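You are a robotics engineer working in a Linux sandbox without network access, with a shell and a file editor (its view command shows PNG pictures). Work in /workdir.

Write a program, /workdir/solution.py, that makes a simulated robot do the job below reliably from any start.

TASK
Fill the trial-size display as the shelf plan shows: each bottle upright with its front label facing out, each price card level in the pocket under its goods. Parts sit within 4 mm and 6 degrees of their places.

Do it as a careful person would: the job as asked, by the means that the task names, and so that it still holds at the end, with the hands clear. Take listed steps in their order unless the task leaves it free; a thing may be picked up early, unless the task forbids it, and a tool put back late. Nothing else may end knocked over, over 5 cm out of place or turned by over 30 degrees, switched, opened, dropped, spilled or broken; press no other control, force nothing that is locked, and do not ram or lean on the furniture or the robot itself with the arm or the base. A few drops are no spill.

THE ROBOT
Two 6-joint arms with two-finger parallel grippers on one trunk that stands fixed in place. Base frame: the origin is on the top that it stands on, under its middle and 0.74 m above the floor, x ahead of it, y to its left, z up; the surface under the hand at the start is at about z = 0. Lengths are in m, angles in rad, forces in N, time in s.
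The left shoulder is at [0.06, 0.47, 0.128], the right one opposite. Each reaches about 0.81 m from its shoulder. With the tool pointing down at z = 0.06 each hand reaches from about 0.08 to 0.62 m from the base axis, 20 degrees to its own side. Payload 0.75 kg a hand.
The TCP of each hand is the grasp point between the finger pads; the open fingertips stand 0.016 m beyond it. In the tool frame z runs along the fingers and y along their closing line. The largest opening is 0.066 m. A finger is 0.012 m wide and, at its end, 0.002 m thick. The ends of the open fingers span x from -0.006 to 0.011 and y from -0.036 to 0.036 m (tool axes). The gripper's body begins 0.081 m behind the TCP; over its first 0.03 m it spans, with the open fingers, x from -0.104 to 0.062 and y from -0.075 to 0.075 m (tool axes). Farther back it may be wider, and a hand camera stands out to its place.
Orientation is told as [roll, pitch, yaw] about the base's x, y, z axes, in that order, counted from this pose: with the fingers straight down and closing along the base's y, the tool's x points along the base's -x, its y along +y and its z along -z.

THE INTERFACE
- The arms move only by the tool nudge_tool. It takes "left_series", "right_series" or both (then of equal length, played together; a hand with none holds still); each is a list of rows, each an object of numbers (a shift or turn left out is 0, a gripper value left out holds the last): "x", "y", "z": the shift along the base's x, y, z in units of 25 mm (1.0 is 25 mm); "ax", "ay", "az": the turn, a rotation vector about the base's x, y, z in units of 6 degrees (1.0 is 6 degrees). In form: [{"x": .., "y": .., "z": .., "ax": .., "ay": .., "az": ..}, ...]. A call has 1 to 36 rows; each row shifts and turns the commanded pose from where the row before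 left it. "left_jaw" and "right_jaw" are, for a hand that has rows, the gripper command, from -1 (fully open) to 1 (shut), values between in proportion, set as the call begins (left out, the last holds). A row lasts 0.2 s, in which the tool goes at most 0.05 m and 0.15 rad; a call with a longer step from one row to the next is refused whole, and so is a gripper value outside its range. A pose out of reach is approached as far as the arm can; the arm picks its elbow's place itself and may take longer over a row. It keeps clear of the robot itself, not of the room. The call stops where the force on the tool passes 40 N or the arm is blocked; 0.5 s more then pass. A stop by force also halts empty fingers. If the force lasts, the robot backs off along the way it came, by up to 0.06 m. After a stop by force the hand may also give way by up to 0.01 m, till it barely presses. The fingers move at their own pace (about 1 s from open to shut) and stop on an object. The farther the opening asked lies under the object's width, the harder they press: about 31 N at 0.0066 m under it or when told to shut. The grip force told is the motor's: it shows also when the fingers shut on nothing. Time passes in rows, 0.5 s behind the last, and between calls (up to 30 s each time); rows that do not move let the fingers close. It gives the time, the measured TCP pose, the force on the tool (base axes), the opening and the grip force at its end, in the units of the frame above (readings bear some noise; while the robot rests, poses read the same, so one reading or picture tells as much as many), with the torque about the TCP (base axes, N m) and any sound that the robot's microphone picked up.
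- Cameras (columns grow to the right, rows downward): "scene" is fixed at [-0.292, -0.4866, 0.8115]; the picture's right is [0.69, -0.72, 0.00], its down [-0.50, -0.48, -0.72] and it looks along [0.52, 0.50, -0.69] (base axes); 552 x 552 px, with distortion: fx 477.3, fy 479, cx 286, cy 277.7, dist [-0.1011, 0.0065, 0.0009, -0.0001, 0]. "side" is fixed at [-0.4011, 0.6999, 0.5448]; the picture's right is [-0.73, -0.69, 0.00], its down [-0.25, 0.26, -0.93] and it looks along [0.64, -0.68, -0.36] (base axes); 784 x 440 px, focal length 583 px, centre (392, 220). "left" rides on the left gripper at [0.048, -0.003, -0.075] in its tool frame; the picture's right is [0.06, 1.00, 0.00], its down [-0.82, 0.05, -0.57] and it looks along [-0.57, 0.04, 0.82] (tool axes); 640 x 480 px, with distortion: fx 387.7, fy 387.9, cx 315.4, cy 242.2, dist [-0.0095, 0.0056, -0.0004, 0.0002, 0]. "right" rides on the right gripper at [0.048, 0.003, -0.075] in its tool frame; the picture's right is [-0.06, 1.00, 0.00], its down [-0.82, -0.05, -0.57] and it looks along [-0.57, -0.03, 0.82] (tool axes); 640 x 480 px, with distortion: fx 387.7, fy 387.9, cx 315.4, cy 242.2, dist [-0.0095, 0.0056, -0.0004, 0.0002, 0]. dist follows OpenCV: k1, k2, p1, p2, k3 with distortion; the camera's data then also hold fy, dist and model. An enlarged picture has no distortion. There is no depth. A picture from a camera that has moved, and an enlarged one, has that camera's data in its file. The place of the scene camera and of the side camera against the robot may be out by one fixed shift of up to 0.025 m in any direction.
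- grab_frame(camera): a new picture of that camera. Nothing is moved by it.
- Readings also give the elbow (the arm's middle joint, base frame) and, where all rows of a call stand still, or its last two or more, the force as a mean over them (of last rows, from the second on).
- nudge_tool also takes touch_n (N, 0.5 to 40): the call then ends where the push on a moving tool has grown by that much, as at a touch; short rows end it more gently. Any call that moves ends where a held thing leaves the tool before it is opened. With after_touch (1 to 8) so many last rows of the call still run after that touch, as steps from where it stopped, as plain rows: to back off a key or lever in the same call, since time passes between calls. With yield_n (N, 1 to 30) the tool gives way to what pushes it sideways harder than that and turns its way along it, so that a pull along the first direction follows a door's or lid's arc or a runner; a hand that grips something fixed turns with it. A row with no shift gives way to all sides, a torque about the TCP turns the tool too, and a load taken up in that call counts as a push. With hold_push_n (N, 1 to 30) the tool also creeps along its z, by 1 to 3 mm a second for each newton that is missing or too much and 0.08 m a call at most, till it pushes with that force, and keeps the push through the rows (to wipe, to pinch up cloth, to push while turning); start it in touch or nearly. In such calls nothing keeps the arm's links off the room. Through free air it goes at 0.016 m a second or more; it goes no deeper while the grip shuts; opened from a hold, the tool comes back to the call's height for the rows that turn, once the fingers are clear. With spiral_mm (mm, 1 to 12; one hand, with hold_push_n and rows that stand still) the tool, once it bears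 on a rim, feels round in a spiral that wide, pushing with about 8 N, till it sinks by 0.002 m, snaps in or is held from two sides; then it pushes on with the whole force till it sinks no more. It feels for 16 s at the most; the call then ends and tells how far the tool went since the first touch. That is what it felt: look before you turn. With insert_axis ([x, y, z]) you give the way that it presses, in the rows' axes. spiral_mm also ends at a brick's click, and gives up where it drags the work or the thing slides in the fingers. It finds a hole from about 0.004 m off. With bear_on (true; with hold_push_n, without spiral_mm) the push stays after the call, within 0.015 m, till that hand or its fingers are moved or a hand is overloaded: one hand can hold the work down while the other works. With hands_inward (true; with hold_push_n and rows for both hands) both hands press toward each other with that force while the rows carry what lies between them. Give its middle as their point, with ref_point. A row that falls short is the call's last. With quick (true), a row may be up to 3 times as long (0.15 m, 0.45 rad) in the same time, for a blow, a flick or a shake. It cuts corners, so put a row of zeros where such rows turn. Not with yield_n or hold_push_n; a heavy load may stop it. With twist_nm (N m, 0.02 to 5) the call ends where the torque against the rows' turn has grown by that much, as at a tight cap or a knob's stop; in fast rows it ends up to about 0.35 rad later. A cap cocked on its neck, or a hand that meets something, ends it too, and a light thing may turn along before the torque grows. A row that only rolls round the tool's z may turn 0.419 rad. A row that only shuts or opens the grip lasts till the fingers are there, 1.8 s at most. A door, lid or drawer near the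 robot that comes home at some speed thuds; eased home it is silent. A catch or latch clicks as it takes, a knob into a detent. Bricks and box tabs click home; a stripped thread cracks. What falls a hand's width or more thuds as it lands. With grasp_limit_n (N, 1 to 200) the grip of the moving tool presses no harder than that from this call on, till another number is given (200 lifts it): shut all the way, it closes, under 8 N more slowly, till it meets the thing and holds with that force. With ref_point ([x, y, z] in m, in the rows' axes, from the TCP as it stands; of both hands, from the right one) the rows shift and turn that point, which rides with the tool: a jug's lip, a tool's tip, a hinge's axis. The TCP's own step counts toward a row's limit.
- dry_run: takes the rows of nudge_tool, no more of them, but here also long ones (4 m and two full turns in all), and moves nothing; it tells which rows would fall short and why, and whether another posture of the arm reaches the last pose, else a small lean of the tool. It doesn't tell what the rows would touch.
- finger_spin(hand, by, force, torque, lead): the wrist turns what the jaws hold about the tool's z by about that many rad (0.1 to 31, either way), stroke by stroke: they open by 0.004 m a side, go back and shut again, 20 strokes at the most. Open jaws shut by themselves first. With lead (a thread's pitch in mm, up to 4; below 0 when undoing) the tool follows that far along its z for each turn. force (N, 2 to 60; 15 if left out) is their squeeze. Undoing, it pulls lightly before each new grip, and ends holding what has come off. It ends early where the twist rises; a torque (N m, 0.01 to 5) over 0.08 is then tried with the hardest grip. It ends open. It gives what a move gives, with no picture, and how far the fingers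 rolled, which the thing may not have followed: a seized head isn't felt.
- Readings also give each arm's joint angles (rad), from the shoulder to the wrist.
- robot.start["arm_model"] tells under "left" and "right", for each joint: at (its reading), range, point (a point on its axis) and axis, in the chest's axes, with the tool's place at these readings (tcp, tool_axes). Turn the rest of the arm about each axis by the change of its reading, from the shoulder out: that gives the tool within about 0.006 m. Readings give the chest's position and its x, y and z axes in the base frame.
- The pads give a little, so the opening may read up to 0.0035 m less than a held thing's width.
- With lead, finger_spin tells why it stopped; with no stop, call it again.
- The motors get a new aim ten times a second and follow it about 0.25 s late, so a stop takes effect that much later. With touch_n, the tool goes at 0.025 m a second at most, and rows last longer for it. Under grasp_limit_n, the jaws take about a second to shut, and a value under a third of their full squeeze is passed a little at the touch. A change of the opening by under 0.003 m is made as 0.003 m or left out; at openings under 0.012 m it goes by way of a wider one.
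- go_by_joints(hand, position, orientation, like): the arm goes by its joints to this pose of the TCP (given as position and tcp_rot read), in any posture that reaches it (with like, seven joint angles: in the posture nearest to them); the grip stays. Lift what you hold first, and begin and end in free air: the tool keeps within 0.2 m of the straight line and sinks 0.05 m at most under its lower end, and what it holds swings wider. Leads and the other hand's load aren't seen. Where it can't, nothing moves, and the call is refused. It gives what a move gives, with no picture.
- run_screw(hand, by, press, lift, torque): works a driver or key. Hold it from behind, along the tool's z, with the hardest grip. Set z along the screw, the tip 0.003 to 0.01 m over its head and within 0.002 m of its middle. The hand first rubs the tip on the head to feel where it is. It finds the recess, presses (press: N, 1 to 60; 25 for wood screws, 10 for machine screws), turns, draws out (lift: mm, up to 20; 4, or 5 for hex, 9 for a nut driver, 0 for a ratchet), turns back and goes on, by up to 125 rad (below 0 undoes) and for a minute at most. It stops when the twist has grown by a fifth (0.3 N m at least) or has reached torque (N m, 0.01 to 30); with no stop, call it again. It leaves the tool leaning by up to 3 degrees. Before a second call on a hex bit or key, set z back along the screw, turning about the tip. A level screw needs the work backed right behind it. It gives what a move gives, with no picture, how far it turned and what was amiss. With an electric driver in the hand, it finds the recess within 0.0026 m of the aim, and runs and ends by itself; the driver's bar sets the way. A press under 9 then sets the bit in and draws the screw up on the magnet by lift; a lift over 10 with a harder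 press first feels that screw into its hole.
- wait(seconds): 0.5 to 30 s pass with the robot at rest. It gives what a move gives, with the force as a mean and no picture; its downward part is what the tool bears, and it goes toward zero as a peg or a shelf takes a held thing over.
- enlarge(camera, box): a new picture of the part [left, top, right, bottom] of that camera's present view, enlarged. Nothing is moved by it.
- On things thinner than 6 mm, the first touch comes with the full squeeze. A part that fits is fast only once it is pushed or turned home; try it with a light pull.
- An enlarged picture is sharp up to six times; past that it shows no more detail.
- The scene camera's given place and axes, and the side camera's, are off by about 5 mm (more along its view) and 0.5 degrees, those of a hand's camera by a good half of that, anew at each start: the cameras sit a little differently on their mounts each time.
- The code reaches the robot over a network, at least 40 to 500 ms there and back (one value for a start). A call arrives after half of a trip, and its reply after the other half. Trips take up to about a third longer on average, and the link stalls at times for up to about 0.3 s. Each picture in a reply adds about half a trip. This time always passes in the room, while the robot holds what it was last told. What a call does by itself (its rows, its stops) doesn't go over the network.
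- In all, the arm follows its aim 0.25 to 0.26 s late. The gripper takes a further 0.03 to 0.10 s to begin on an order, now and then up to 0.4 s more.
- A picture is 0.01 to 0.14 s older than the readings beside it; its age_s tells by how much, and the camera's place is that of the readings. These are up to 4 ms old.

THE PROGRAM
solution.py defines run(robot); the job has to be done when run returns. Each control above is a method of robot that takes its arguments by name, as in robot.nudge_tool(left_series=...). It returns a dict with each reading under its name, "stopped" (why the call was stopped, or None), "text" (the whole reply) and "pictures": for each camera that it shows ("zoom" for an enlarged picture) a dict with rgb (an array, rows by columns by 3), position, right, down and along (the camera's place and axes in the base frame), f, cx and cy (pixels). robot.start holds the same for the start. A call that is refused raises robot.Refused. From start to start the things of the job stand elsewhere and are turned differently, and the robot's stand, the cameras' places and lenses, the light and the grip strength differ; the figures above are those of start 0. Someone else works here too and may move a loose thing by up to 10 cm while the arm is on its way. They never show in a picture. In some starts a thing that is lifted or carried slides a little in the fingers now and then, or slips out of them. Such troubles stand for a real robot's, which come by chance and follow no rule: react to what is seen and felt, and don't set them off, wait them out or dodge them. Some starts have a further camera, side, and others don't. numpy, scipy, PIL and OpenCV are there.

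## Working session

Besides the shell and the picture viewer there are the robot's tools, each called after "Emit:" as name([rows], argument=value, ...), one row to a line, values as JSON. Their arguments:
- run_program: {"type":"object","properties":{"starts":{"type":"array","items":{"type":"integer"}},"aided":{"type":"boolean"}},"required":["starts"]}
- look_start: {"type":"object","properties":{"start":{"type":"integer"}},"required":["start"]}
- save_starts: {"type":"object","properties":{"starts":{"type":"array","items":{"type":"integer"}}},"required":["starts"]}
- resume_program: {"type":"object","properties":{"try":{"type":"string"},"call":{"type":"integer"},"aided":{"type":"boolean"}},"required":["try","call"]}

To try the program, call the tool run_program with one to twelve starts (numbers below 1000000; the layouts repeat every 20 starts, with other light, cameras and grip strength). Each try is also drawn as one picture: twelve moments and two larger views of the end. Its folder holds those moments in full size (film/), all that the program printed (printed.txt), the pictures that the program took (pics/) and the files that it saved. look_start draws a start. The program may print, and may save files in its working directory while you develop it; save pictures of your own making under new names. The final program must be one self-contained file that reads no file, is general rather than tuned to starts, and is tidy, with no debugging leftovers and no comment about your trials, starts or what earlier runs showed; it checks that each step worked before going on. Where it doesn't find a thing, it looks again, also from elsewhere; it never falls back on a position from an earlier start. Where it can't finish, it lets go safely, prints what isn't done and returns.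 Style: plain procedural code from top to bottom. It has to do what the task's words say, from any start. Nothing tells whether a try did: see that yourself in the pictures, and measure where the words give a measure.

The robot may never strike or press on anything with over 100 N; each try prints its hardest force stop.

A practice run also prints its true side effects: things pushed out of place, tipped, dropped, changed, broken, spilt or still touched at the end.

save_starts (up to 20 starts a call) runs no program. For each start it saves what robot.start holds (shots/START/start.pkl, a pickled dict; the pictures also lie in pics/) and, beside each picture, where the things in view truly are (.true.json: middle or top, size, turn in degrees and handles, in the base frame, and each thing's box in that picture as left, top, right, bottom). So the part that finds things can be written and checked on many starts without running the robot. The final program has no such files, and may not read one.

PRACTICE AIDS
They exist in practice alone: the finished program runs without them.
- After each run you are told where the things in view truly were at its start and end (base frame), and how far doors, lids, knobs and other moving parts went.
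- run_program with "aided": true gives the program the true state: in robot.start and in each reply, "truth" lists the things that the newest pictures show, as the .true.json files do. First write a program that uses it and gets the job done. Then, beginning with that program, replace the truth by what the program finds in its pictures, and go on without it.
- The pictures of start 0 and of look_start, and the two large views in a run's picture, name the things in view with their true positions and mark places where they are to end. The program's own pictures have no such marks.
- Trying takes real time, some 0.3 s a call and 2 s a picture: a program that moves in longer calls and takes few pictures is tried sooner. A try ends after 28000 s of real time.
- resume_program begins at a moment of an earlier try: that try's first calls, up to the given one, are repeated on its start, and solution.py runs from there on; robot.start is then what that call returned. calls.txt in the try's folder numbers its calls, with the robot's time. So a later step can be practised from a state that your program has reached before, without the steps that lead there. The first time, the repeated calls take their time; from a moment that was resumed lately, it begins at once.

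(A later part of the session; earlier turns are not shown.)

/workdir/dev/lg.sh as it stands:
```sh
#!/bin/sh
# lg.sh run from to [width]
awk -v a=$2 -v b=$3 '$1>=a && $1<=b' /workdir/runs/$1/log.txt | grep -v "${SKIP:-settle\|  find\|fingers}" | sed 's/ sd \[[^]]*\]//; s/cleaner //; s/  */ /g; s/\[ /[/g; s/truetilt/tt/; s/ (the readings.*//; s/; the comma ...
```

```bash
cd /workdir && grep -n "52 N\|shove\|topple" runs/032_start117/log.txt | cut -c1-260 | head -20; echo; cat dev/dbg.py | head -120; cat dev/fault.py
```

```text
174:921 FAULT topple toilet cleaner bottle 59.99999999999999
176:931 PRINT pick: toppled
231:1248 STOP call 652 stopped in row 5 (left hand): the force on the tool passed its limit at 52 N (the readings are from after the stop); the commanded pose is now the measured one [('left_contact_force', [2.3, -0.4, -1.2]), ('left_gripper_force', 0.1), ('ri
232:1248 PRINT shove: the left arm stopped: stopped in row 5 (left hand): the force on the tool passed its limit at 52 N (the readin
307:1654 FAULT topple floor cleaner bottle 90.0
309:1663 PRINT pick: toppled
417:2319 FAULT topple disinfectant bottle 210.0
419:2328 PRINT pick: toppled



# ======== development hooks
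import pickle, sys, time, traceback
LOG = []
def heading(T): return np.arctan2(-T[..., 0, 1], T[..., 1, 1])
DBG = Record(truth={}, n=0, t0=time.process_time(), time=0, out=open('log.txt', 'w'), tag='')
np.set_printoptions(linewidth=200, suppress=True, precision=1)
U6 = np.array([1e3] * 3 + [57.3] * 3)
def note(*a): print('%.0f' % DBG.time, *a, file=DBG.out, flush=True)
_print = print
def print(*a, **k):
    _print(*a, **k)
    if not k: note('PRINT', *a)
class Spy:
    def __init__(s, robot): s.robot, s.start = robot, robot.start; s.keep(robot.start)
    def keep(s, r):
        DBG.last = r; DBG.time = r.get('time', DBG.time); DBG.calls = getattr(DBG, 'calls', -1) + 1
        if r.get('pictures'): DBG.now = r.get('truth') or []
        for k in r:
            if 'sound' in k or 'heard' in k: note('SOUND', k, r[k])
        if r.get('stopped') or any('reach' in k for k in r): note('STOP call', DBG.calls, r.get('stopped'), [(k, r[k]) for k in r if 'reach' in k or 'force' in k])
    def __getattr__(s, name):
        def call(**k):
            r = getattr(s.robot, name)(**k); s.keep(r); return r
        return call
_take = take
def take(world, name, middle=None, radius=0):
    v = _take(world, name, middle, radius); DBG.n += 1; v.n = DBG.n; v.truth = DBG.now; DBG.world = world
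    cv2.imwrite('im%03d.jpg' % DBG.n, v.rgb[..., ::-1], [1, 93, cv2.IMWRITE_JPEG_SAMPLING_FACTOR, 0x111111])
    LOG.append(dict(n=DBG.n, name=name, T=v.T, focal=v.focal, centre=v.centre, balls=v.balls, covariance=v.covariance, q=getattr(v, 'q', None), time=DBG.time,
                    free=np.packbits(v.free), truth=DBG.now, tag=DBG.tag, display=world.display.T, call=DBG.calls, view=v,
                    arms={a.name: dict(q=a.q, gap=a.gap, errors=a.errors, mount=a.mount, held=a.held and a.held.name) for a in world.arms},
                    parts=[(p.sort, p.kind, p.T) for p in world.parts], fixtures=[f.T for f in world.fixtures]))
    flush(9)
    return v
def flush(keep):
    for d in LOG[:max(len(LOG) - keep, 0)]:
        if 'view' in d: v = d.pop('view'); d.update(T1=v.T, cov1=v.covariance)
_settle = settle
def settle(world, arm, T, *a):
    c = DBG.calls; m0 = offset(true_tool(arm, arm.q), T) * U6; _settle(world, arm, T, *a)
    note('      settle', DBG.calls - c, m0, offset(true_tool(arm, arm.q), T) * U6, DBG.last.get(arm.name + '_contact_force'))
_set_fingers = set_fingers
def set_fingers(world, arm, gap):
    _set_fingers(world, arm, gap); note('      fingers %.1f -> %.1f' % (gap * 1e3, arm.gap * 1e3), DBG.last[arm.name + '_gripper_force'])
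_choose = choose
def choose(world):
    t = time.process_time(); c = _choose(world)
    if c and hasattr(c, 'start'): note('SHOVE call', DBG.calls, c.part.name, c.arm.name, c.cost, middle_of(c.part) * 1e3, c.start[:3, 3] * 1e3, c.end[:3, 3] * 1e3)
    elif c:
        G = c.target @ c.grasp
        note('CARRY%s call' % (' RELAY' * bool(is_lying(c.target))), DBG.calls, c.part.name, c.arm.name, 'cost %.1f thick %.0f' % (c.cost, c.hold.thickness * 1e3), c.part.T[:3, 3] * 1e3, '->', c.target[:3, 3] * 1e3, 'az %.0f pitch %.0f' % (heading(G) / DEG, np.arctan2(-G[2, 0], -G[2, 2]) / DEG), 'cpu %.1f' % (time.process_time() - t))
    else: note('NO CARRY')
    return c
_find_part = find_bottle
def find_bottle(world, part, views, near=None):
    t = time.process_time(); f = _find_part(world, part, views, near)
    note('  find', part.name, near is not None, describe(world, part, f, views), 'cpu %.1f' % (time.process_time() - t)); return f
def tell(what, world, part, f, views, expected):
    if not hasattr(f, 'T'): return note(what, 'nothing')
    note(what, getattr(part, 'name', 'slot'), describe(world, part, f, views), 'moved', offset(f.T, expected) * U6, 'sd', np.sqrt(np.diag(f.covariance)) * U6, ' '.join('%s%d/%d' % (v.name[:2], b, a) for v, (a, b) in zip(views, f.support)))
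_refit = refit
def refit(world, part, views, *a):
    f = _refit(world, part, views, *a); DBG.fits = getattr(DBG, 'fits', []) + [(f, views)] if DBG.tag else []
    if sys._getframe(1).f_code.co_name == 'check': DBG.cs.append('%s %.2f/%.1f' % (part.kind[:2], f.score, miss(part, f)))
    if getattr(DBG, 'all', 0): tell('   inspect', world, part, f, views, part.T)
    return f
_locate = locate
def locate(world, part, views):
    f = _locate(world, part, views); tell('   locate', world, part, f, views, part.T); return f
_measure_held = measure_held
def measure_held(world, carry):
    DBG.fits = []; T = carry.part.T; DBG.tag = carry.part.name + ' held'
    try: _measure_held(world, carry)
    finally:
        DBG.tag = ''
        if DBG.fits: f, views = min(DBG.fits, key=lambda e: (abs(e[0].T - carry.part.T).max() > 1e-9, -e[0].score)); tell('   held%d' % len(DBG.fits), world, carry.part, f, views, T); note('      to go', offset(f.T, carry.target) * U6)
def describe(world, part, f, views):
    if not hasattr(f, 'T'): return 'nothing'
    s = 'im%d-%d score %.2f q %.2f col %.2f front %.1f at %s %.0f tilt %.0f' % (views[0].n, views[-1].n, f.score, quality(f), colour_score(f, f.views, box_set(solids(world, part))), f.front, f.T[:3, 3] * 1e3, heading(f.T) / DEG, np.arccos(min(f.T[2, 2], 1)) / DEG)
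    if not hasattr(DBG, 'y0'):
        ys = [t['centre'][1] - dy for d in LOG[:12] for t in d['truth'] for k, dy in (('disinfectant price', .138), ('bathroom cleaner price', .046), ('floor cleaner price', -.046), ('toilet cleaner price', -.138)) if k in t['name']]
        if ys: DBG.y0 = np.median(ys)
    ts = [t for v in views for t in v.truth if getattr(part, 'kind', 'trial') in t['name'] and part.sort in t['name']]
    if ts and hasattr(DBG, 'y0'):
        F = world.display.T @ pose((-.3534, -DBG.y0, -.001)); mid = (inverse(F) @ f.T @ pose(part.model.middle[0]))
        t = min(ts, key=lambda t: length(mid[:3, 3] - t['centre']))
        s += ' | err %s yaw %.0f truetilt %d' % ((mid[:3, 3] - t['centre']) * 1e3, (heading(mid) / DEG - t['yaw'] - 90 + 180) % 360 - 180, t['tilt'])
    return s
_survey = survey
def survey(world):
    vs = _survey(world); note('survey', [(v.name, bool(v.sure)) for v in vs], world.display.T[:2, 3] * 1e3, '%.1f' % (heading(world.display.T) / DEG), [a.errors[:9] * 1e3 for a in world.arms]); return vs
def final(world):
    ts = {(t['name'], tuple(t['centre'])): t for n in world.cameras for t in take(world, n).truth if 'trial' in t['name']}.values()
    for p in world.places:
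        t = min([t for t in ts if p.kind in t['name'] and p.sort in t['name']], key=lambda t: abs(t['centre'][0] - (.2808, .3973, .3293)[p.row]), default=None)
        y = (inverse(world.display.T) @ p.T)[1, 3]
        note('FINAL', p.kind, p.row, 'tries', p.tries, 'miss %.2f' % (miss(p.part, p) if p.part else 99), t and (np.array(t['centre'])[:2] - [(.2808, .3973, .3293)[p.row], y + DBG.y0]) * 1e3, t and (t['centre'][2], t['yaw'] + 90, t['tilt']))
def attempt(step, *a):
    try: step(*a)
    except Exception as e:
        print('%s: %s' % (step.__name__, str(e)[:110]))
        if not isinstance(e, Trouble): traceback.print_exc(file=sys.stdout)
        return False
    return True
_check = check
def check(world, parts, views, tolerance):
    DBG.cs = []; _check(world, parts, views, tolerance); note('  watch', ' '.join(DBG.cs))
_inspect = inspect
def inspect(world):
    note('INSPECT'); DBG.all = True
    try: _inspect(world)
    finally: DBG.all = False
_find_again = find_again
def find_again(world, part, views):
    note('  AGAIN', part.name); a, DBG.all = getattr(DBG, 'all', 0), False
    try: _find_again(world, part, views)
    finally: DBG.all = a
_run = run


# ======== fault injection
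FR = np.random.default_rng(int(time.time() * 1e3) % 100000 + __import__('os').getpid())
FAULT = Record(topple=list(FR.permutation(list(BOTTLES))[:3]), moves=0)
_pick = pick
def pick(world, carry):
    _pick(world, carry)
    part, arm = carry.part, carry.arm
    if not is_card(part) and part.kind in FAULT.topple and not is_lying(carry.origin) and carry.origin[2, 3] < .02:
        foot = part.T[:3, 3]; tool = true_tool(arm, arm.q); best = None
        for az in FR.permutation(24) * 15 * DEG:
            d = np.array([np.cos(az), np.sin(az), 0])
            room = room_around(np.c_[(foot * [1, 1, 0] + .045 * UP) + np.outer([.05, .09, .13], d), [0] * 3][None], obstacles(world, part), ROBOT_BALLS)[0]
            top = tool[:3, 3]
            T = pose(top - .012 * UP, turn(np.cross(UP, d) * 24 * DEG) @ tool[:3, :3])
            q = readings_for(arm, T)
            if room > .04 and play(q) > .05 and clearance(world, arm, q[None])[0] > .004: best = T; break
        if best is not None:
            FAULT.topple.remove(part.kind); note('FAULT topple', part.name, az / DEG)
            glide(world, arm, best); arm.held = None; set_fingers(world, arm, OPEN); world.robot.wait(seconds=2); arm.held = part
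            raise Trouble('toppled')
```

```bash
cd /workdir && cat src/f_looking.py src/g_parts.py
```

```text
# ---------------------------------------------------------------- looking

LOCKED_ON = .42


def make_camera(picture, arm):
    view = make_view(picture)
    bend = picture['dist'][0] if picture.get('dist') is not None else 0
    return Record(T=view.T, focal=view.focal, centre=view.centre, free=view.free, bend=bend, arm=arm, sure=bool(arm),
                  covariance=spread(2, 2, .4, .4) if arm else spread(25, 25, 1, 1))


def blank_view(world, name):
    """What this camera has in view, without a picture."""
    camera = world.cameras[name]
    arm = camera.arm
    view = Record(name=name, T=true_camera(arm, arm.q) if arm else camera.T, focal=camera.focal, centre=camera.centre,
                  free=camera.free.copy(), balls=robot_balls([each for each in world.arms if each is not arm]))
    if arm:
        mask_fingers(view, arm)
    return view


def take(world, name, middle=None, radius=0):
    """A new picture from this camera, enlarged to the ball round middle if that is given."""
    camera = world.cameras[name]
    size, arm, share = np.array(camera.free.shape[::-1]), camera.arm, 1
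    if arm:
        take_readings(world, world.robot.wait(seconds=.5))
    blank = blank_view(world, name)
    if middle is not None:
        local = (middle - blank.T[:3, 3]) @ blank.T[:3, :3]
        flat = local[:2] / max(local[2], .01)
        share = max(2 * radius * camera.focal[0] / max(local[2], .01) / size.min(), 1 / 6)
    if share < .8:
        centre = flat * max(1 + camera.bend * flat @ flat, .8) * camera.focal + camera.centre
        corner = np.clip(centre - share * size / 2, 0, size - share * size)
        reply = world.robot.enlarge(camera=name, box=[int(edge) for edge in np.r_[corner, corner + share * size]])
    else:
        reply = world.robot.grab_frame(camera=name)
    view = make_view(reply['pictures']['zoom' if share < .8 else name])
    if arm:
        view.q = arm.q
        mask_fingers(view, arm)
    view.name, view.T, view.balls, view.covariance = name, blank.T, blank.balls, camera.covariance
    return view


def vantage(world, arm, targets):
    """Joint readings at which this arm's camera has a good view of these points (rows of point and normal)."""
    points, normals, count = targets[:, :3], targets[:, 3:6], 4000
    eyes = rng.uniform((-.08, -.2, .13), (.55, .6, .42), (count, 3)) * [1, arm.side, 1]
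    rays = points.mean(0) - eyes
    axes = pointing(np.arctan2(rays[:, 1], rays[:, 0]) + rng.normal(0, .08, count),
                    np.arccos(-unit(rays)[:, 2]) - rng.uniform(18, 45, count) * DEG)
    q = readings_for(arm, pose(eyes - axes @ arm.mount[:3, 3], axes))
    q = q[(play(q) > .08) & (length(rays) > .17)]
    q = q[clearance(world, arm, q) > MARGIN + 12 * MM]
    other = other_arm(world, arm)
    q = q[room_around(arm_balls(arm, q, arm.gap), box_set([]), arm_balls(other, other.q, other.gap)) > 55 * MM]
    if not len(q):
        raise Trouble('the %s arm has nowhere to look from' % arm.name)
    cameras = true_camera(arm, q)
    rays = cameras[:, None, :3, 3] - points
    worth = np.clip((unit(rays) * normals).sum(-1), 0, .8) / np.sqrt(length(rays) + .1)
    view, boxes, best = blank_view(world, arm.name), box_set(solids(world)), (-1, 0)
    for k in np.argsort(-worth.sum(1))[:200]:
        view.T = cameras[k]
        lifted = points + 7 * MM * unit(rays[k])
        best = max(best, (worth[k] @ in_sight(view, lifted, boxes) / (1 + .1 * length((q[k] - arm.q) * LEVERS)), k))
    return q[best[1]]


def turn_camera_to(world, arm, targets):
    travel_to_readings(world, arm, vantage(world, arm, targets))


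def park(world, arm):
    """Bring the hand to where it is out of the way and its camera looks over the top."""
    T = pose((.14, arm.side * .5, .33), pointing(-1.1 * arm.side, .15))
    if length(offset(tool_for(arm.name, arm.q), T) * [1, 1, 1, .1, .1, .1]) > .04:
        travel_to_readings(world, arm, joints_for(arm.name, T))


def park_both(world):
    for arm in sorted(world.arms, key=lambda arm: true_tool(arm, arm.q)[0, 3]):
        attempt(park, world, arm)


def learn(world, view):
    """Take a camera pose that was measured against the display into the calibration."""
    camera = world.cameras[view.name]
    if camera.arm:
        camera.arm.sightings.append((view.q, view.T, view.covariance))
        calibrate(camera.arm)
    else:
        camera.T, camera.covariance, camera.sure = view.T, view.covariance + spread(.5, .5, .05, .05), True


def usable_cameras(world):
    return [name for name, camera in world.cameras.items() if camera.sure]


def retry_cameras(world):
    """Give the fixed cameras whose pose is not yet known another try at the display."""
    for name, camera in world.cameras.items():
        if not camera.sure:
            view = take(world, name, world.display.T[:3, 3], .25)
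            if search_camera(view, world.display, solids(world)) > LOCKED_ON:
                learn(world, view)


def find_display(display, views):
    """Find the display roughly, by its colours; a finding counts if two cameras lock on to its edges there."""
    seeds = standing(np.arange(.15, .6, .02), np.arange(-.4, .4, .02), np.arange(-30, 31, 6) * DEG)
    by_colour = colour_judge(display.model.spots, views)
    for T, _ in search(lambda poses, _: by_colour(poses, True), seeds, 20, .06, spread(12, 0, 0, 3)):
        if sum(search_camera(Record(**vars(view)), Record(model=display.model, T=T), []) > LOCKED_ON for view in views) > 1:
            display.T = T
            break


def survey(world):
    """Look the top over from above with every camera, find the display, and calibrate on it."""
    display = world.display
    for arm in world.arms:
        park(world, arm)
    views = [take(world, name, np.array([.3, 0, .05]), .5) for name in world.cameras]
    find_display(display, views)
    for arm in world.arms:
        for x, y, z, azimuth, pitch in LOOKOUTS:
            y = max(y + arm.side * display.T[1, 3], INNERMOST)
            attempt(travel, world, arm, pose((x, arm.side * y, z), pointing(arm.side * azimuth, pitch)))
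            views.append(take(world, arm.name))
        park(world, arm)
        own = [view for view in views if view.name == arm.name]
        find_mount(arm, own)
        for view in own:
            view.T = true_camera(arm, view.q)
    find_display(display, views)
    guesses, weights = [], []
    for view in views:
        told = view.T
        view.sure = search_camera(view, display, []) > LOCKED_ON
        guesses.append(offset(told @ inverse(view.T) @ display.T, display.T))
        weights.append([1, 1, 1, 1, 1, 1 if world.cameras[view.name].arm else 30 / (1 + view.covariance[5, 5] / (.5 * DEG) ** 2)])
    for view, guess in zip(views, guesses):
        view.sure &= length((guess - np.median(guesses, 0))[:2]) < .07
    sure = [view.sure for view in views]
    if sum(sure) < 3:
        raise Trouble('the display is not to be found')
    rough = display.T
    display.T = nudged(rough, np.average(np.array(guesses)[sure], 0, np.array(weights)[sure]) * [1, 1, 0, 0, 0, 1])
    for view in compress(views, sure):
        view.T = display.T @ inverse(rough) @ view.T
        learn(world, view)
        view.covariance = view.covariance + spread(.5, .5, .05, .05)
    retry_cameras(world)
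    views = [view for view in views if world.cameras[view.name].sure]
    for view in views:
        if not view.sure:
            camera = world.cameras[view.name]
            view.T, view.covariance = (true_camera(camera.arm, view.q), 4 * camera.covariance) if camera.arm else (camera.T, camera.covariance)
    return views


# ---------------------------------------------------------------- finding and measuring the parts

CONVINCING, PLAIN = .5, .7
# Round the display, in mm: its clear pockets, the wall behind it and the strip on the right where other work stands.
NO_GO = [[(-77, -180, 0), (-68, 180, 41)], [(320, -900, 0), (600, 900, 900)], [(-500, -900, 0), (500, -405, 100)]]
# The space from which the arms keep while a bottle may stand anywhere.
UNKNOWN = Record(T=pose(), model=Record(boxes=np.array([[(.1, -1, 0), (1, 1, .2)]])))
# A lane's three places, in the order in which they are filled: sort, x and z in mm.
ROWS = [('card', -72.7, 11.3), ('bottle', 43.1, 71.2), ('bottle', -24.9, 41)]


def among(thing, things):
    return any(thing is each for each in things)


def is_card(part):
    return part.sort == 'card'


def is_lying(T):
    return T[2, 2] < .8


def is_upright(T):
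    return T[2, 2] > .97


def middle_of(part):
    return apply(part.T, part.model.middle)[0]


def surface_of(thing, count=36):
    """Rows of point, normal and colour, spread over the thing, in the base frame."""
    rows = thing.model.spots[::len(thing.model.spots) // count + 1]
    return np.hstack([apply(thing.T, rows[:, :3]), rows[:, 3:6] @ thing.T[:3, :3].T, rows[:, 6:]])


def shown(rows, view, boxes):
    """Which of these rows of point and normal face the camera and are in its sight."""
    return ((unit(view.T[:3, 3] - rows[:, :3]) * rows[:, 3:6]).sum(1) > .2) & in_sight(view, rows[:, :3], boxes)


def colour_score(thing, views, boxes):
    """How well the pictures have the thing's colours where it should show."""
    rows = surface_of(thing, 200)
    values = np.concatenate([look_up(colour_maps(view)[0], seen[:, 6].astype(int), apply(inverse(view.T), seen[:, :3]), view)
                             for view in views for seen in [rows[shown(rows, view, boxes)]]])
    return values.sum() / (np.count_nonzero(values) + 8)


def front_out(bottle, views, boxes):
    """How surely a bottle's front label is on the side where its pose has it; below 0 for the other way round."""
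    evidence, axis = 0, bottle.T[:3, 2]
    for view in views:
        for sign, (band, field) in zip((1, -1), bottle.model.bands):
            band, field = apply(bottle.T, band), apply(bottle.T, field)
            ray = view.T[:3, 3] - band.mean(0)
            normals = unit(np.cross(np.gradient(band.reshape(4, -1, 3), axis=1).reshape(-1, 3), axis))
            facing = normals @ unit(ray) * np.sign(((band - middle_of(bottle)) * normals).sum(1))
            seen = (facing > .3) & in_sight(view, band, boxes) & in_sight(view, field, boxes)
            if seen.sum() > 7:
                dark, light = [sample(view.rgb, project(view, points[None, seen])).mean() for points in (band, field)]
                sharpness = min(view.focal[0] / length(ray) * facing[seen].mean() / 700, 1)
                evidence += sign * seen.mean() * sharpness * np.clip((.7 - dark / (light + 1)) / .2, -1, 1)
    return evidence


def refit(world, part, views, start, expected, covariance):
    """A stand-in for the part, fitted to the pictures from the pose start on, and scored by how well it suits them."""
    others = solids(world, part)
    for view in views:
        colour_maps(view)
    found = Record(model=part.model, T=start, views=[Record(**vars(view)) for view in views])
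    fit([found], found.views, [(found, expected, covariance)] + [(view, view.T, view.covariance) for view in found.views],
        (5, 3, 2, 1.3, .8), others)
    if is_card(part):
        found.front = 1
        found.score = .55 * (quality(found) + max(found.support[:, 1] / (found.support[:, 0] + 15)))
    else:
        boxes = box_set(others)
        found.front = front_out(found, found.views, boxes)
        found.score = .5 * quality(found) / part.model.crisp + .5 * colour_score(found, found.views, boxes) + .1 * np.tanh(found.front)
        found.score *= has_room(world, part, found.T[None])[0]
    return found


def has_room(world, part, poses):
    """In which of these poses the bottle would not be inside something else."""
    core = balls_at([(0, 0, 25), (0, 0, 80)], 0)
    return room_around(moved_balls(poses, core), obstacles(world, part), ROBOT_BALLS) > 11 * MM


def at_rest(part, T):
    """How far a part at rest may be from the pose T in which it was roughly found."""
    return spread(3, 2, 2, 1.5) if is_card(part) else spread(8, .7, .5, 12) if is_upright(T) else spread(8, 2, 15, 10)


def turned_round(T):
    return T @ pose(axes=about(2, np.pi))


def best_of(findings):
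    return max(findings, key=lambda found: found.score, default=Record(score=0))


def weighed(found):
    """The finding, with its score lowered if it meets hardly more edge points than it would by chance."""
    in_view, met = found.support.sum(0)
    found.score *= np.interp(met - .2 * in_view, (15, 60), (.3, 1))
    return found


def hunt(world, bottle, views, seeds, scatter):
    """The most convincing pose of the bottle that the pictures offer near these seeds."""
    best, by_colour = best_of([]), colour_judge(bottle.model.spots, views, [world.board])

    def judge(poses, rough):
        return by_colour(poses, rough) - ~has_room(world, bottle, poses)

    for T, colours in search(judge, seeds, 8, .05, scatter):
        if colours > max(best.score - .6, 0):
            starts = [T, turned_round(T)]
            if is_lying(T):
                starts += [start @ pose(shift * UP, about(1, np.pi)) for start in starts for shift in (.115, .135)]
            for start in starts:
                best = best_of([best, weighed(refit(world, bottle, views, start, start, at_rest(bottle, start) + scatter))])
    return best


def lying(part, x, y):
    """Poses in which the bottle lies on the top with its middle on this grid."""
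    depth, width, _ = part.model.boxes[0, 1]
    rests = [pose(np.hypot(depth * np.cos(roll), width * np.sin(roll)) * UP, about(1, np.pi / 2) @ about(2, roll)) @ pose(-part.model.middle[0])
             for roll in np.arange(0, 180, 45 if width == depth else 90) * DEG]
    return np.vstack([standing(x, y, np.arange(0, 360, 20) * DEG) @ rest for rest in rests])


def on_steps(world, poses):
    """These poses, raised where they are over a step of the display."""
    x, y, _ = apply(inverse(world.display.T), poses[:, :3, 3]).T
    return raised(poses, sum(z * MM * (abs(x - middle * MM) < 34 * MM) for _, middle, z in ROWS[1:]) * (abs(y) < .18))


def find_bottle(world, bottle, views, near=None):
    """Look for the bottle, standing, lying or leaning on something, all over the top or round near."""
    low, high = ((.03, -.56), (.63, .6)) if near is None else (near[:2] - .14, near[:2] + .14)
    x, y = [np.arange(a, b, .012) for a, b in zip(low, high)]
    found = hunt(world, bottle, views, on_steps(world, standing(x, y, np.arange(0, 180, 30) * DEG)), spread(7, 0, 0, 12))
    if found.score < PLAIN:
        found = best_of([found, hunt(world, bottle, views, lying(bottle, x[::2], y[::2]), spread(10, 0, 0, 8))])
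    if 0 < found.score < CONVINCING + .1:
        middles = apply(found.T, bottle.model.middle) + rng.normal(0, .02, (20000, 3))
        seeds = pose(middles, Rotation.from_quat(rng.normal(size=(20000, 4))).as_matrix()) @ pose(-bottle.model.middle[0])
        found = best_of([found, hunt(world, bottle, views, seeds, spread(7, 7, 8, 8))])
    return found


def find_card(world, card, views):
    """Look for a card that stands, perhaps askew, in the rail or in a pocket."""
    y, z, roll = grid(np.arange(-.2, .2, .006), np.arange(0, .031, .006), np.arange(-30, 31, 7.5) * DEG).T
    shifts = pose(np.c_[0 * y, y, z], about(0, roll))
    seeds = np.vstack([world.rail.T @ pose(4 * MM * UP) @ shifts, world.display.T @ pose(np.array([ROWS[0][1], 0, ROWS[0][2]]) * MM) @ shifts])
    scatter = np.diag(np.square([MM, 3 * MM, 3 * MM, 4 * DEG, DEG, 0]))
    offers = search(colour_judge(np.vstack([card.model.spots, card.model.patch]), views), seeds, 4, .03, scatter)
    found = [refit_widely(world, card, views, T, spread(3, 3, 4, 1.5), 3) for T, _ in offers]
    patch = Record(spots=card.model.patch)
    return best_of([each for each in found
                    if any(colour_score(Record(T=each.T, model=patch), [view], box_set([])) > .3 for view in each.views)])


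def refit_widely(world, part, views, expected, covariance, tries=5):
    """The best of several fits that start at and round the expected pose."""
    steps = rng.multivariate_normal(np.zeros(6), covariance, tries) * (np.arange(tries) > 0)[:, None]
    return best_of([refit(world, part, views, start, expected, covariance) for start in nudged(expected, steps)])


def set_right(world, view):
    """Correct the view's pose by the display, if enough of that shows in it."""
    display, told, covariance = world.display, view.T, view.covariance
    fit([display], [view], [(view, told, covariance)], [3, 2, 1.3, .8, .5], solids(world))
    if display.support[0, 0] > 300 and quality(display) < .45:
        view.T = told
        search_camera(view, display, solids(world))
        fit([display], [view], [(view, view.T, 4 * covariance)], [.8, .5], solids(world))
    if display.support[0, 1] < 40 or quality(display) < .45:
        view.T, view.covariance = told, covariance
    elif display.support[0, 1] > 120 and world.cameras[view.name].arm:
        learn(world, view)
    view.covariance = view.covariance + spread(.25, .25, .03, .03)
    return view


def look_closer(world, arm, targets, radius, views):
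    """Add to the views a picture of these points from a good place for this arm's camera."""
    park(world, other_arm(world, arm))
    turn_camera_to(world, arm, targets)
    views.append(set_right(world, take(world, arm.name, targets[:, :3].mean(0), radius)))


def pictures_of(world, part, arm):
    """A wide picture from this arm's camera, and enlarged ones from all others that have the part in sight."""
    rows, boxes = surface_of(part), box_set(solids(world, part))
    names = [name for name in usable_cameras(world) if name != arm.name and shown(rows, blank_view(world, name), boxes).sum() > 2]
    return [set_right(world, view) for view in [take(world, arm.name)] + [take(world, name, middle_of(part), .13) for name in names]]


def locate(world, part, views):
    """The best finding of a part at rest: where it was last seen, or else near there."""
    found = refit_widely(world, part, views, part.T, at_rest(part, part.T), 3)
    if found.front < -.2:
        found = best_of([found, refit_widely(world, part, views, turned_round(part.T), at_rest(part, part.T), 3)])
    if found.score < PLAIN:
        rival = find_card(world, part, views) if is_card(part) else find_bottle(world, part, views, part.T[:3, 3])
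        if rival.score > found.score + .05 and (rival.front > .3 or length(middle_of(rival) - middle_of(found)) > 8 * MM):
            found = rival
    return found


def look_from_above(world, arm, targets, radius, views):
    """Look closer, but keep high enough for a bottle whose place is not known."""
    park_both(world)
    world.no_go.append(UNKNOWN)
    attempt(look_closer, world, arm, targets, radius, views)
    park_both(world)
    world.no_go.pop()


def examine(world, part, views):
    """Look at the part, from close by if need be, until it is plain where it is and which way it faces."""
    views, seen = list(views), False
    for arm in 2 * sorted(world.arms, key=lambda arm: -arm.side * part.T[1, 3]):
        found = locate(world, part, views)
        if found.score > CONVINCING:
            part.T, seen = found.T, True
        if found.score > PLAIN and found.front > .4:
            break
        attempt(look_closer if seen or is_card(part) else look_from_above, world, arm, surface_of(part), .16, views)
    return seen


def kinds_by_colour(world, patches, views):
    """Which kind of goods each of four patches (pose, spots) stands for by its colour; None if that isn't clear."""
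    boxes = box_set([part for part in world.parts if not is_card(part)] + [world.display])
    suits = np.array([[colour_score(Record(T=T, model=Record(spots=np.c_[rows[:, :6], [COLOURS.index(spec.colour)] * len(rows)])), views, boxes)
                       for spec in BOTTLES.values()] for T, rows in patches])
    second, best = sorted(permutations(range(4)), key=lambda order: suits[range(4), order].sum())[-2:]
    clear = suits[range(4), best].sum() - suits[range(4), second].sum() > .4 and suits[range(4), best].min() > .1
    return [list(BOTTLES)[k] for k in best] if clear else None


def find_fixture(model, views, x, scatter):
    seeds = standing(x, np.arange(-.4, .45, .015), np.arange(-30, 31, 3) * DEG)
    return Record(model=model, T=search(colour_judge(model.spots, views), seeds, 3, .05, scatter)[0][0])


def new_part(kind, sort, T):
    model = bottle_model(BOTTLES[kind]) if sort == 'bottle' else card_model(BOTTLES[kind].colour)
    return Record(name=kind + ' ' + sort, kind=kind, sort=sort, model=model, T=T, failures=[])


def lacking(world, kind, sort):
    return sum((part.kind, part.sort) == (kind, sort) for part in world.parts) < sum(row[0] == sort for row in ROWS)


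def add_lacking(world, sort, find, views):
    """Search these pictures for the parts of this sort that are not yet known."""
    for kind in BOTTLES:
        while lacking(world, kind, sort) and (found := find(world, new_part(kind, sort, None), views)).score > CONVINCING:
            world.parts.append(new_part(kind, sort, found.T))


def find_bottles(world, views):
    """Search the whole top, with more and more pictures, until two bottles of each kind are known."""
    known = len(world.parts)
    for x in (.15, .45, .3, .2, .5, None):
        add_lacking(world, 'bottle', find_bottle, views)
        if x is None or not any(lacking(world, kind, 'bottle') for kind in BOTTLES):
            break
        for arm in world.arms:
            patch = grid([x - .07, x, x + .07], world.display.T[1, 3] + arm.side * np.arange(.2, .4, .06), [.06])
            look_from_above(world, arm, np.c_[patch, np.tile(UP, (len(patch), 1))], 1, views)
    for bottle in world.parts[known:]:
        examine(world, bottle, views)


def find_cards(world):
    """Look at the cards in the rail from close by, and tell them apart by their colour patches."""
    slots = world.rail.T @ pose(world.rail.model.slots)
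    cards = [Record(sort='card', model=card_model('goods'), T=T) for T in slots]
    views = []
    for order in (1, -1, 1):
        for arm, pair in zip(world.arms[::order], (cards[:2], cards[2:])):
            faces = np.vstack([surface_of(card) for card in pair])
            attempt(look_closer, world, arm, faces[faces[:, 2] > .03], .11, views)
        found = [refit_widely(world, card, views, card.T, at_rest(card, card.T)) for card in cards]
        kinds = kinds_by_colour(world, [(each.T, each.model.patch) for each in found], views)
        if kinds and min(map(quality, found)) > .3:
            break
    world.parts += [new_part(kind, 'card', each.T) for kind, each in zip(kinds or [], found) if quality(each) > .25]
    add_lacking(world, 'card', find_card, views)


def read_plan(world, views):
    """Find the shelf plan, and work out each part's place from the order of the bottles drawn on it."""
    for arm in world.arms + [None]:
        board = world.board = find_fixture(board_model(), views, np.arange(.3, .65, .015), spread(10, 0, 0, 3))
        world.fixtures = [world.display, board]
        kinds = kinds_by_colour(world, [(board.T, rows) for rows in board.model.drawings], views)
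        if kinds:
            break
        if not arm:
            raise Trouble('the shelf plan cannot be read')
        attempt(look_closer, world, arm, surface_of(board), .3, views)
    for kind, y in zip(kinds, (135, 45, -45, -135)):
        for row, (sort, x, z) in enumerate(ROWS):
            world.places.append(Record(sort=sort, kind=kind, row=row, T=world.display.T @ pose(np.array([x, y, z]) * MM), part=None, tries=0))


def find_things(world, views):
    read_plan(world, views)
    world.rail = find_fixture(rail_model(), views, np.arange(.05, .5, .008), spread(8, 0, 0, 1.5))
    fit([world.rail], views, [(world.rail, world.rail.T, spread(15, .5, .1, 2))], (8, 5, 3, 2, 1.3), [world.display])
    world.fixtures.append(world.rail)
    world.no_go = [Record(T=world.display.T, model=Record(boxes=np.array(NO_GO) * MM))]
    find_bottles(world, views)
    find_cards(world)
    sides = [part.T[1, 3] for part in world.parts]
    world.span = min(sides), max(sides)


def all_pictures(world):
    """Pictures of the whole top from every camera, with the arms out of the way."""
    park_both(world)
    retry_cameras(world)
    return [set_right(world, take(world, name, world.display.T[:3, 3], .45)) for name in usable_cameras(world)]


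def find_again(world, part, views):
    """Find a part that may have moved; one that cannot be found any more is struck off."""
    if not examine(world, part, views):
        world.parts = [other for other in world.parts if other is not part]
        if not is_card(part):
            find_bottles(world, all_pictures(world))


def miss(part, place):
    """How far the part is from the place, in shares of what is allowed; a card's lean, which its pocket limits, counts half."""
    middle = pose(part.model.middle[0])
    step = offset(part.T @ middle, place.T @ middle) * [1, 1, 1, 1, .5 if is_card(part) else 1, 1]
    return max(length(step[:3]) / (4 * MM), length(step[3:]) / (6 * DEG))


def check(world, parts, views, tolerance):
    """Find anew those of the parts that the pictures do not show as they were left."""
    for part in parts:
        found = refit(world, part, views, part.T, part.T, at_rest(part, part.T))
        if found.support[:, 0].sum() > 50 and (found.score < .4 or found.front < -.5 or miss(part, found) > tolerance):
            find_again(world, part, views)


def loose_bottles(world):
    return [part for part in world.parts if not is_card(part) and not among(part, [place.part for place in world.places])]


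def watch(world):
    """See that the bottles on the top still stand where they stood."""
    check(world, loose_bottles(world), all_pictures(world), 3)


def inspect(world):
    """Look the filled display over from both sides."""
    views, faces = [], np.vstack([surface_of(part, 8) for part in world.parts])
    for arm in world.arms:
        attempt(look_closer, world, arm, faces[(faces[:, 1] - world.display.T[1, 3]) * arm.side > 0], .16, views)
    add_lacking(world, 'card', find_card, views)
    check(world, [part for part in world.parts if is_card(part)], views, .6)
    views += all_pictures(world)
    find_bottles(world, views)
    check(world, [part for part in world.parts if not is_card(part)], views, .6)
```

```bash
cd /workdir && dev/lg.sh 032_start117 915 1330 230; sed -n 231p runs/032_start117/log.txt; sed -n 222,232p runs/032_start117/log.txt | cut -c1-200
```

```text
921 FAULT topple toilet bottle 59.99999999999999
931 PRINT pick: toppled
931 PRINT Recovering from a mishap with the toilet bottle.
951 AGAIN toilet bottle
951 locate toilet bottle im167-170 score 0.94 q 0.54 col 0.54 front 2.1 at [284.5 402.2 17.4] 176 tilt 91 | err [0.3 -1.4 0. ] yaw -0 tt 91 moved [19.7 9.9 -5.8 7.7 75.5 -28. ] sc121/199 ri11/20 le74/146 si104/198
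957 watch fl 0.98/0.2 to 0.77/0.2 to 0.94/0.1 ba 0.85/0.1 ba 0.81/0.2 di 0.84/0.3
957 CARRY call 508 bathroom bottle left cost 1.7 thick 24 [486.7 466.8 0.6] -> [384.5 35. 71.2] az -45 pitch 15 cpu 0.1
967 locate bathroom bottle im175-177 score 0.94 q 0.73 col 0.41 front 1.9 at [486.3 466.6 0.4] -46 tilt 0 | err [-0.7 0.7 1.4] yaw -0 tt 0 moved [-0.5 -0.1 -0.2 -0. 0.1 0.2] le55/77 sc138/200 si167/205
1014 held1 bathroom bottle im178-181 score 0.98 q 0.74 col 0.50 front 1.2 at [384.6 35.4 100.8] 1 tilt 0 | err [-0.9 0.1 0.7] yaw -0 tt 0 moved [-0.6 1. -0.8 0.5 0.6 0.5] le45/69 sc109/151 ri152/181 si121/172
1014 to go [0.1 0.4 29.6 0.3 0.4 0.6]
1029 held1 bathroom bottle im182-185 score 0.98 q 0.74 col 0.51 front 1.2 at [384.3 34. 78.2] -0 tilt 0 | err [-0.7 0.3 1.1] yaw -1 tt 0 moved [0.2 -0.3 0.7 -0.1 0. -0.5] le46/69 sc98/134 ri146/179 si121/170
1029 to go [-0.2 -1. 7. -0.2 0. -0.2]
1044 held1 bathroom bottle im186-189 score 0.99 q 0.74 col 0.52 front 1.2 at [384.7 34.4 78.8] 0 tilt 0 | err [-0.5 -0.4 0.8] yaw -1 tt 0 moved [-0.1 0.1 0.2 -0. -0. 0.1] le45/69 sc93/128 ri149/181 si127/172
1044 to go [0.1 -0.6 7.6 -0.1 -0.1 0.2]
1050 held1 bathroom bottle im190-193 score 0.99 q 0.74 col 0.51 front 1.2 at [384.8 34.7 72.1] -0 tilt 0 | err [-0.5 0.1 1.1] yaw -1 tt 1 moved [0.4 -0.1 0.5 -0. -0.1 0.1] le46/69 sc90/121 ri154/191 si121/167
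1050 to go [0.3 -0.3 0.9 -0.3 -0.3 -0.2]
1061 locate bathroom bottle im194-197 score 0.98 q 0.75 col 0.47 front 1.2 at [385.3 34.5 71.7] -0 tilt 0 | err [-0.4 -0.6 0.6] yaw -1 tt 0 moved [0.5 -0.3 0.5 0. 0.2 -0.2] le53/73 sc102/139 ri152/190 si139/184
1081 watch fl 0.96/0.2 to 0.75/0.2 to 0.94/0.1 ba 0.82/0.1 di 0.88/0.2
1081 SHOVE call 586 toilet bottle left -0.00093965203 [359.3 396.7 16. ] [256.5 366.8 26. ] [320. 380.6 26. ]
1107 locate toilet bottle im202-204 score 1.08 q 0.63 col 0.63 front 2.0 at [284.2 401.5 17. ] 175 tilt 91 | err [-0.1 -3. -0.7] yaw -1 tt 91 moved [-0.3 -0.6 -0.4 1.7 0.1 -0.8] le10/13 sc137/201 si118/199
1134 AGAIN toilet bottle
1134 locate toilet bottle im205-208 score 0.92 q 0.51 col 0.56 front 1.8 at [322. 425. 17.1] 173 tilt 91 | err [1.5 -0.7 0. ] yaw 0 tt 91 moved [37.8 23.5 0.1 1.1 -0.6 -1.7] sc91/199 ri18/35 le55/91 si107/197
1140 watch fl 0.97/0.2 to 0.76/0.1 to 0.93/0.1 ba 0.81/0.1 di 0.85/0.3
1140 SHOVE call 614 toilet bottle left -0.007674351 [396.5 416.3 16. ] [461.7 450.6 26. ] [398.2 436.6 26. ]
1171 locate toilet bottle im213-215 score 1.05 q 0.58 col 0.67 front 2.0 at [321.2 425.5 18. ] 173 tilt 91 | err [0.5 -1.2 0.4] yaw -0 tt 91 moved [-0.8 0.5 0.8 -0.1 0.4 -0.7] le53/90 sc123/197 si110/198
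1211 AGAIN toilet bottle
1211 locate toilet bottle im216-219 score 0.94 q 0.54 col 0.54 front 2.1 at [299.2 406.1 17.6] 178 tilt 91 | err [1.1 -0.8 -0.3] yaw -0 tt 91 moved [-21.9 -19.4 -0.4 -1.2 0.4 5.2] sc113/200 ri12/24 le69/124 si104/198
1215 watch fl 0.97/0.2 to 0.77/0.2 to 0.93/0.1 ba 0.82/0.1 di 0.86/0.2
1215 SHOVE call 642 toilet bottle left -0.0021044358 [374.2 403.2 15.7] [445.8 359.2 26. ] [389.3 391.3 26. ]
1242 locate toilet bottle im224-226 score 1.08 q 0.63 col 0.63 front 2.0 at [298.8 405.1 17.1] 177 tilt 91 | err [0.6 -2.6 -0.8] yaw -1 tt 91 moved [-0.5 -1. -0.4 0.4 -0. -0.6] le0/0 sc139/201 si116/198
1248 STOP call 652 stopped in row 5 (left hand): the force on the tool passed its limit at 52 N
1248 PRINT shove: the left arm stopped: stopped in row 5 (left hand): the force on the tool passed its limit at 52 N (the readin
1248 PRINT Recovering from a mishap with the toilet bottle.
1263 AGAIN toilet bottle
1263 locate toilet bottle im227-230 score 0.92 q 0.52 col 0.55 front 1.9 at [298.9 404.5 17.3] 178 tilt 91 | err [0.9 -1.8 -0.3] yaw 0 tt 91 moved [0.2 -0.6 0.1 -2. -0.2 1.1] sc116/200 ri13/24 le58/122 si100/198
1266 watch fl 0.98/0.2 to 0.73/0.2 to 0.92/0.0 ba 0.83/0.3 di 0.89/0.2
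1266 SHOVE call 666 toilet bottle left -0.028736664 [373.9 402.3 15.7] [447.4 356.2 26. ] [398.5 399. 26. ]
1286 locate toilet bottle im235-237 score 1.09 q 0.62 col 0.67 front 2.0 at [298.8 404.4 16.7] 177 tilt 92 | err [0.6 -3.4 -1.3] yaw -1 tt 91 moved [-0.2 -0.1 -0.6 2. 0.2 -1.2] le0/0 sc138/201 si115/198
1310 AGAIN toilet bottle
1310 locate toilet bottle im238-241 score 0.82 q 0.48 col 0.42 front 2.2 at [271.6 415.8 17.4] -176 tilt 91 | err [0.4 -1. -0. ] yaw 0 tt 91 moved [-27.2 11.5 0.7 0.1 -0.4 6.8] sc114/199 ri23/81 le65/142 si100/200
1316 watch fl 0.97/0.2 to 0.77/0.2 to 0.84/0.1 ba 0.81/0.1 di 0.86/0.3
1316 SHOVE call 691 toilet bottle left -0.05500145 [346.4 421. 16. ] [417.7 371.5 26. ] [373. 418.7 26. ]
1248 STOP call 652 stopped in row 5 (left hand): the force on the tool passed its limit at 52 N (the readings are from after the stop); the commanded pose is now the measured one [('left_contact_force', [2.3, -0.4, -1.2]), ('left_gripper_force', 0.1), ('right_contact_force', [-0.4, 0.7, 0.7]), ('right_gripper_force', 0.1)]
1176       settle 1 [ 0.1 -2.8 49.   0.1 -0.  -0. ] [ 0.4 -1.4  0.4  0.1 -0.3 -0.1] [7.3, -0.7, 0.3]
1209       fingers 66.0 -> 66.0 0.1
1211   AGAIN toilet cleaner bottle
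1211    locate toilet cleaner bottle im216-219 score 0.94 q 0.54 col 0.54 front 2.1 at [299.2 406.1  17.6] 178 tilt 91 | err [ 1.1 -0.8 -0.3] yaw -0 truetilt 91 moved [-21.9 -19.4  -0.4  -1.2   0.4   
1215   watch fl 0.97/0.2 to 0.77/0.2 to 0.93/0.1 ba 0.82/0.1 di 0.86/0.2
1215 SHOVE call 642 toilet cleaner bottle left -0.0021044358 [374.2 403.2  15.7] [445.8 359.2  26. ] [389.3 391.3  26. ]
1226       fingers 0.0 -> 0.0 25.9
1241       settle 1 [-4.3 -6.3 -6.4 -0.1  1.   0.1] [-0.6 -0.8  0.6  0.2 -0.1 -0.2] [1.8, 0.6, 0.7]
1242    locate toilet cleaner bottle im224-226 score 1.08 q 0.63 col 0.63 front 2.0 at [298.8 405.1  17.1] 177 tilt 91 | err [ 0.6 -2.6 -0.8] yaw -1 truetilt 91 moved [-0.5 -1.  -0.4  0.4 -0.  -0.6] s
1248 STOP call 652 stopped in row 5 (left hand): the force on the tool passed its limit at 52 N (the readings are from after the stop); the commanded pose is now the measured one [('left_contact_force
1248 PRINT shove: the left arm stopped: stopped in row 5 (left hand): the force on the tool passed its limit at 52 N (the readin
```

```bash
cd /workdir && grep -n "CARRY\|SHOVE\|PRINT\|FAULT\|AGAIN\|INSPECT" runs/032_start211/log.txt | cut -c1-200 | tail -40
```

```text
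154:980 CARRY call 403 disinfectant bottle left cost 7.8 thick 23 [298.2 308.6  22.4] -> [403.1 136.3  71.2] az -90 pitch 60 cpu 1.3
177:1142 CARRY call 469 toilet cleaner bottle left cost 1.9 thick 22 [313.1 399.6  -0.6] -> [403.6  46.3  71.2] az -45 pitch 15 cpu 0.0
186:1177 FAULT topple toilet cleaner bottle 90.0
188:1188 PRINT pick: toppled
189:1188 PRINT Recovering from a mishap with the toilet cleaner bottle.
192:1206   AGAIN toilet cleaner bottle
195:1216   AGAIN floor cleaner bottle
198:1216   AGAIN bathroom cleaner bottle
202:1216 CARRY call 505 floor cleaner bottle left cost 11.7 thick 56 [385.  402.6  16.9] -> [120.  182.1   0. ] az -165 pitch -45 cpu 7.1
211:1270 PRINT pick: out of the left arm's reach
212:1270 PRINT Recovering from a mishap with the floor cleaner bottle.
222:1382   AGAIN floor cleaner bottle
226:1413 CARRY call 578 toilet cleaner bottle left cost 7.5 thick 22 [292.2 322.9  17.3] -> [403.6  46.3  71.2] az 0 pitch 52 cpu 1.1
247:1556 CARRY call 635 bathroom cleaner bottle right cost 1.6 thick 24 [ 302.1 -207.9   -0.1] -> [404.1 -43.7  71.2] az 15 pitch 15 cpu 16.4
257:1612 PRINT pick: the right arm stopped: stopped in row 9 (right hand): the held thing left the tool; the commanded pose is now 
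258:1612 PRINT Recovering from a mishap with the bathroom cleaner bottle.
261:1634   AGAIN bathroom cleaner bottle
266:1656 CARRY call 672 bathroom cleaner bottle right cost 1.9 thick 24 [ 301.4 -210.5    0.2] -> [404.1 -43.7  71.2] az 90 pitch 15 cpu 16.1
300:1913 CARRY call 793 floor cleaner bottle left cost 0.7 thick 24 [119.4 182.3  -1.1] -> [402.6 226.3  71.2] az -30 pitch 7 cpu 12.8
309:1968 FAULT topple floor cleaner bottle 195.0
311:1979 PRINT pick: toppled
312:1979 PRINT Recovering from a mishap with the floor cleaner bottle.
315:2001   AGAIN floor cleaner bottle
319:2013 CARRY call 829 floor cleaner bottle left cost 8.3 thick 24 [164.  199.   15.7] -> [402.6 226.3  71.2] az 0 pitch 52 cpu 2.3
353:2237 CARRY call 919 toilet cleaner bottle left cost 1.9 thick 22 [301.  362.4  -0.9] -> [403.6  46.3  71.2] az -90 pitch 22 cpu 8.4
374:2381 CARRY call 983 floor cleaner bottle right cost 3.3 thick 24 [ 210.1 -196.5   -0.4] -> [150.   47.1   0. ] az 105 pitch 7 cpu 12.5
393:2488 CARRY call 1026 disinfectant bottle right cost 4.8 thick 23 [ 493.6 -195.4    0.3] -> [335.1 135.9  41. ] az 60 pitch 38 cpu 8.5
414:2630 CARRY call 1085 toilet cleaner bottle right cost 2.0 thick 22 [ 381.3 -199.1   -0.7] -> [335.6  45.9  41. ] az 45 pitch 22 cpu 8.3
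441:2793 CARRY call 1159 floor cleaner bottle left cost 0.7 thick 24 [150.8  47.3  -0.6] -> [334.6 225.9  41. ] az 0 pitch 7 cpu 8.6
462:2937 NO CARRY
463:2937 INSPECT
478:2988 NO CARRY
479:2988 INSPECT
493:3047   AGAIN disinfectant bottle
498:3066 NO CARRY
499:3066 INSPECT
514:3128 NO CARRY
515:3128 INSPECT
530:3189 PRINT Not done: the bathroom cleaner bottle in the front row.
543:3197 PRINT mem 432 cpu 431 pics 438 calls 1299 time 3196.9
```

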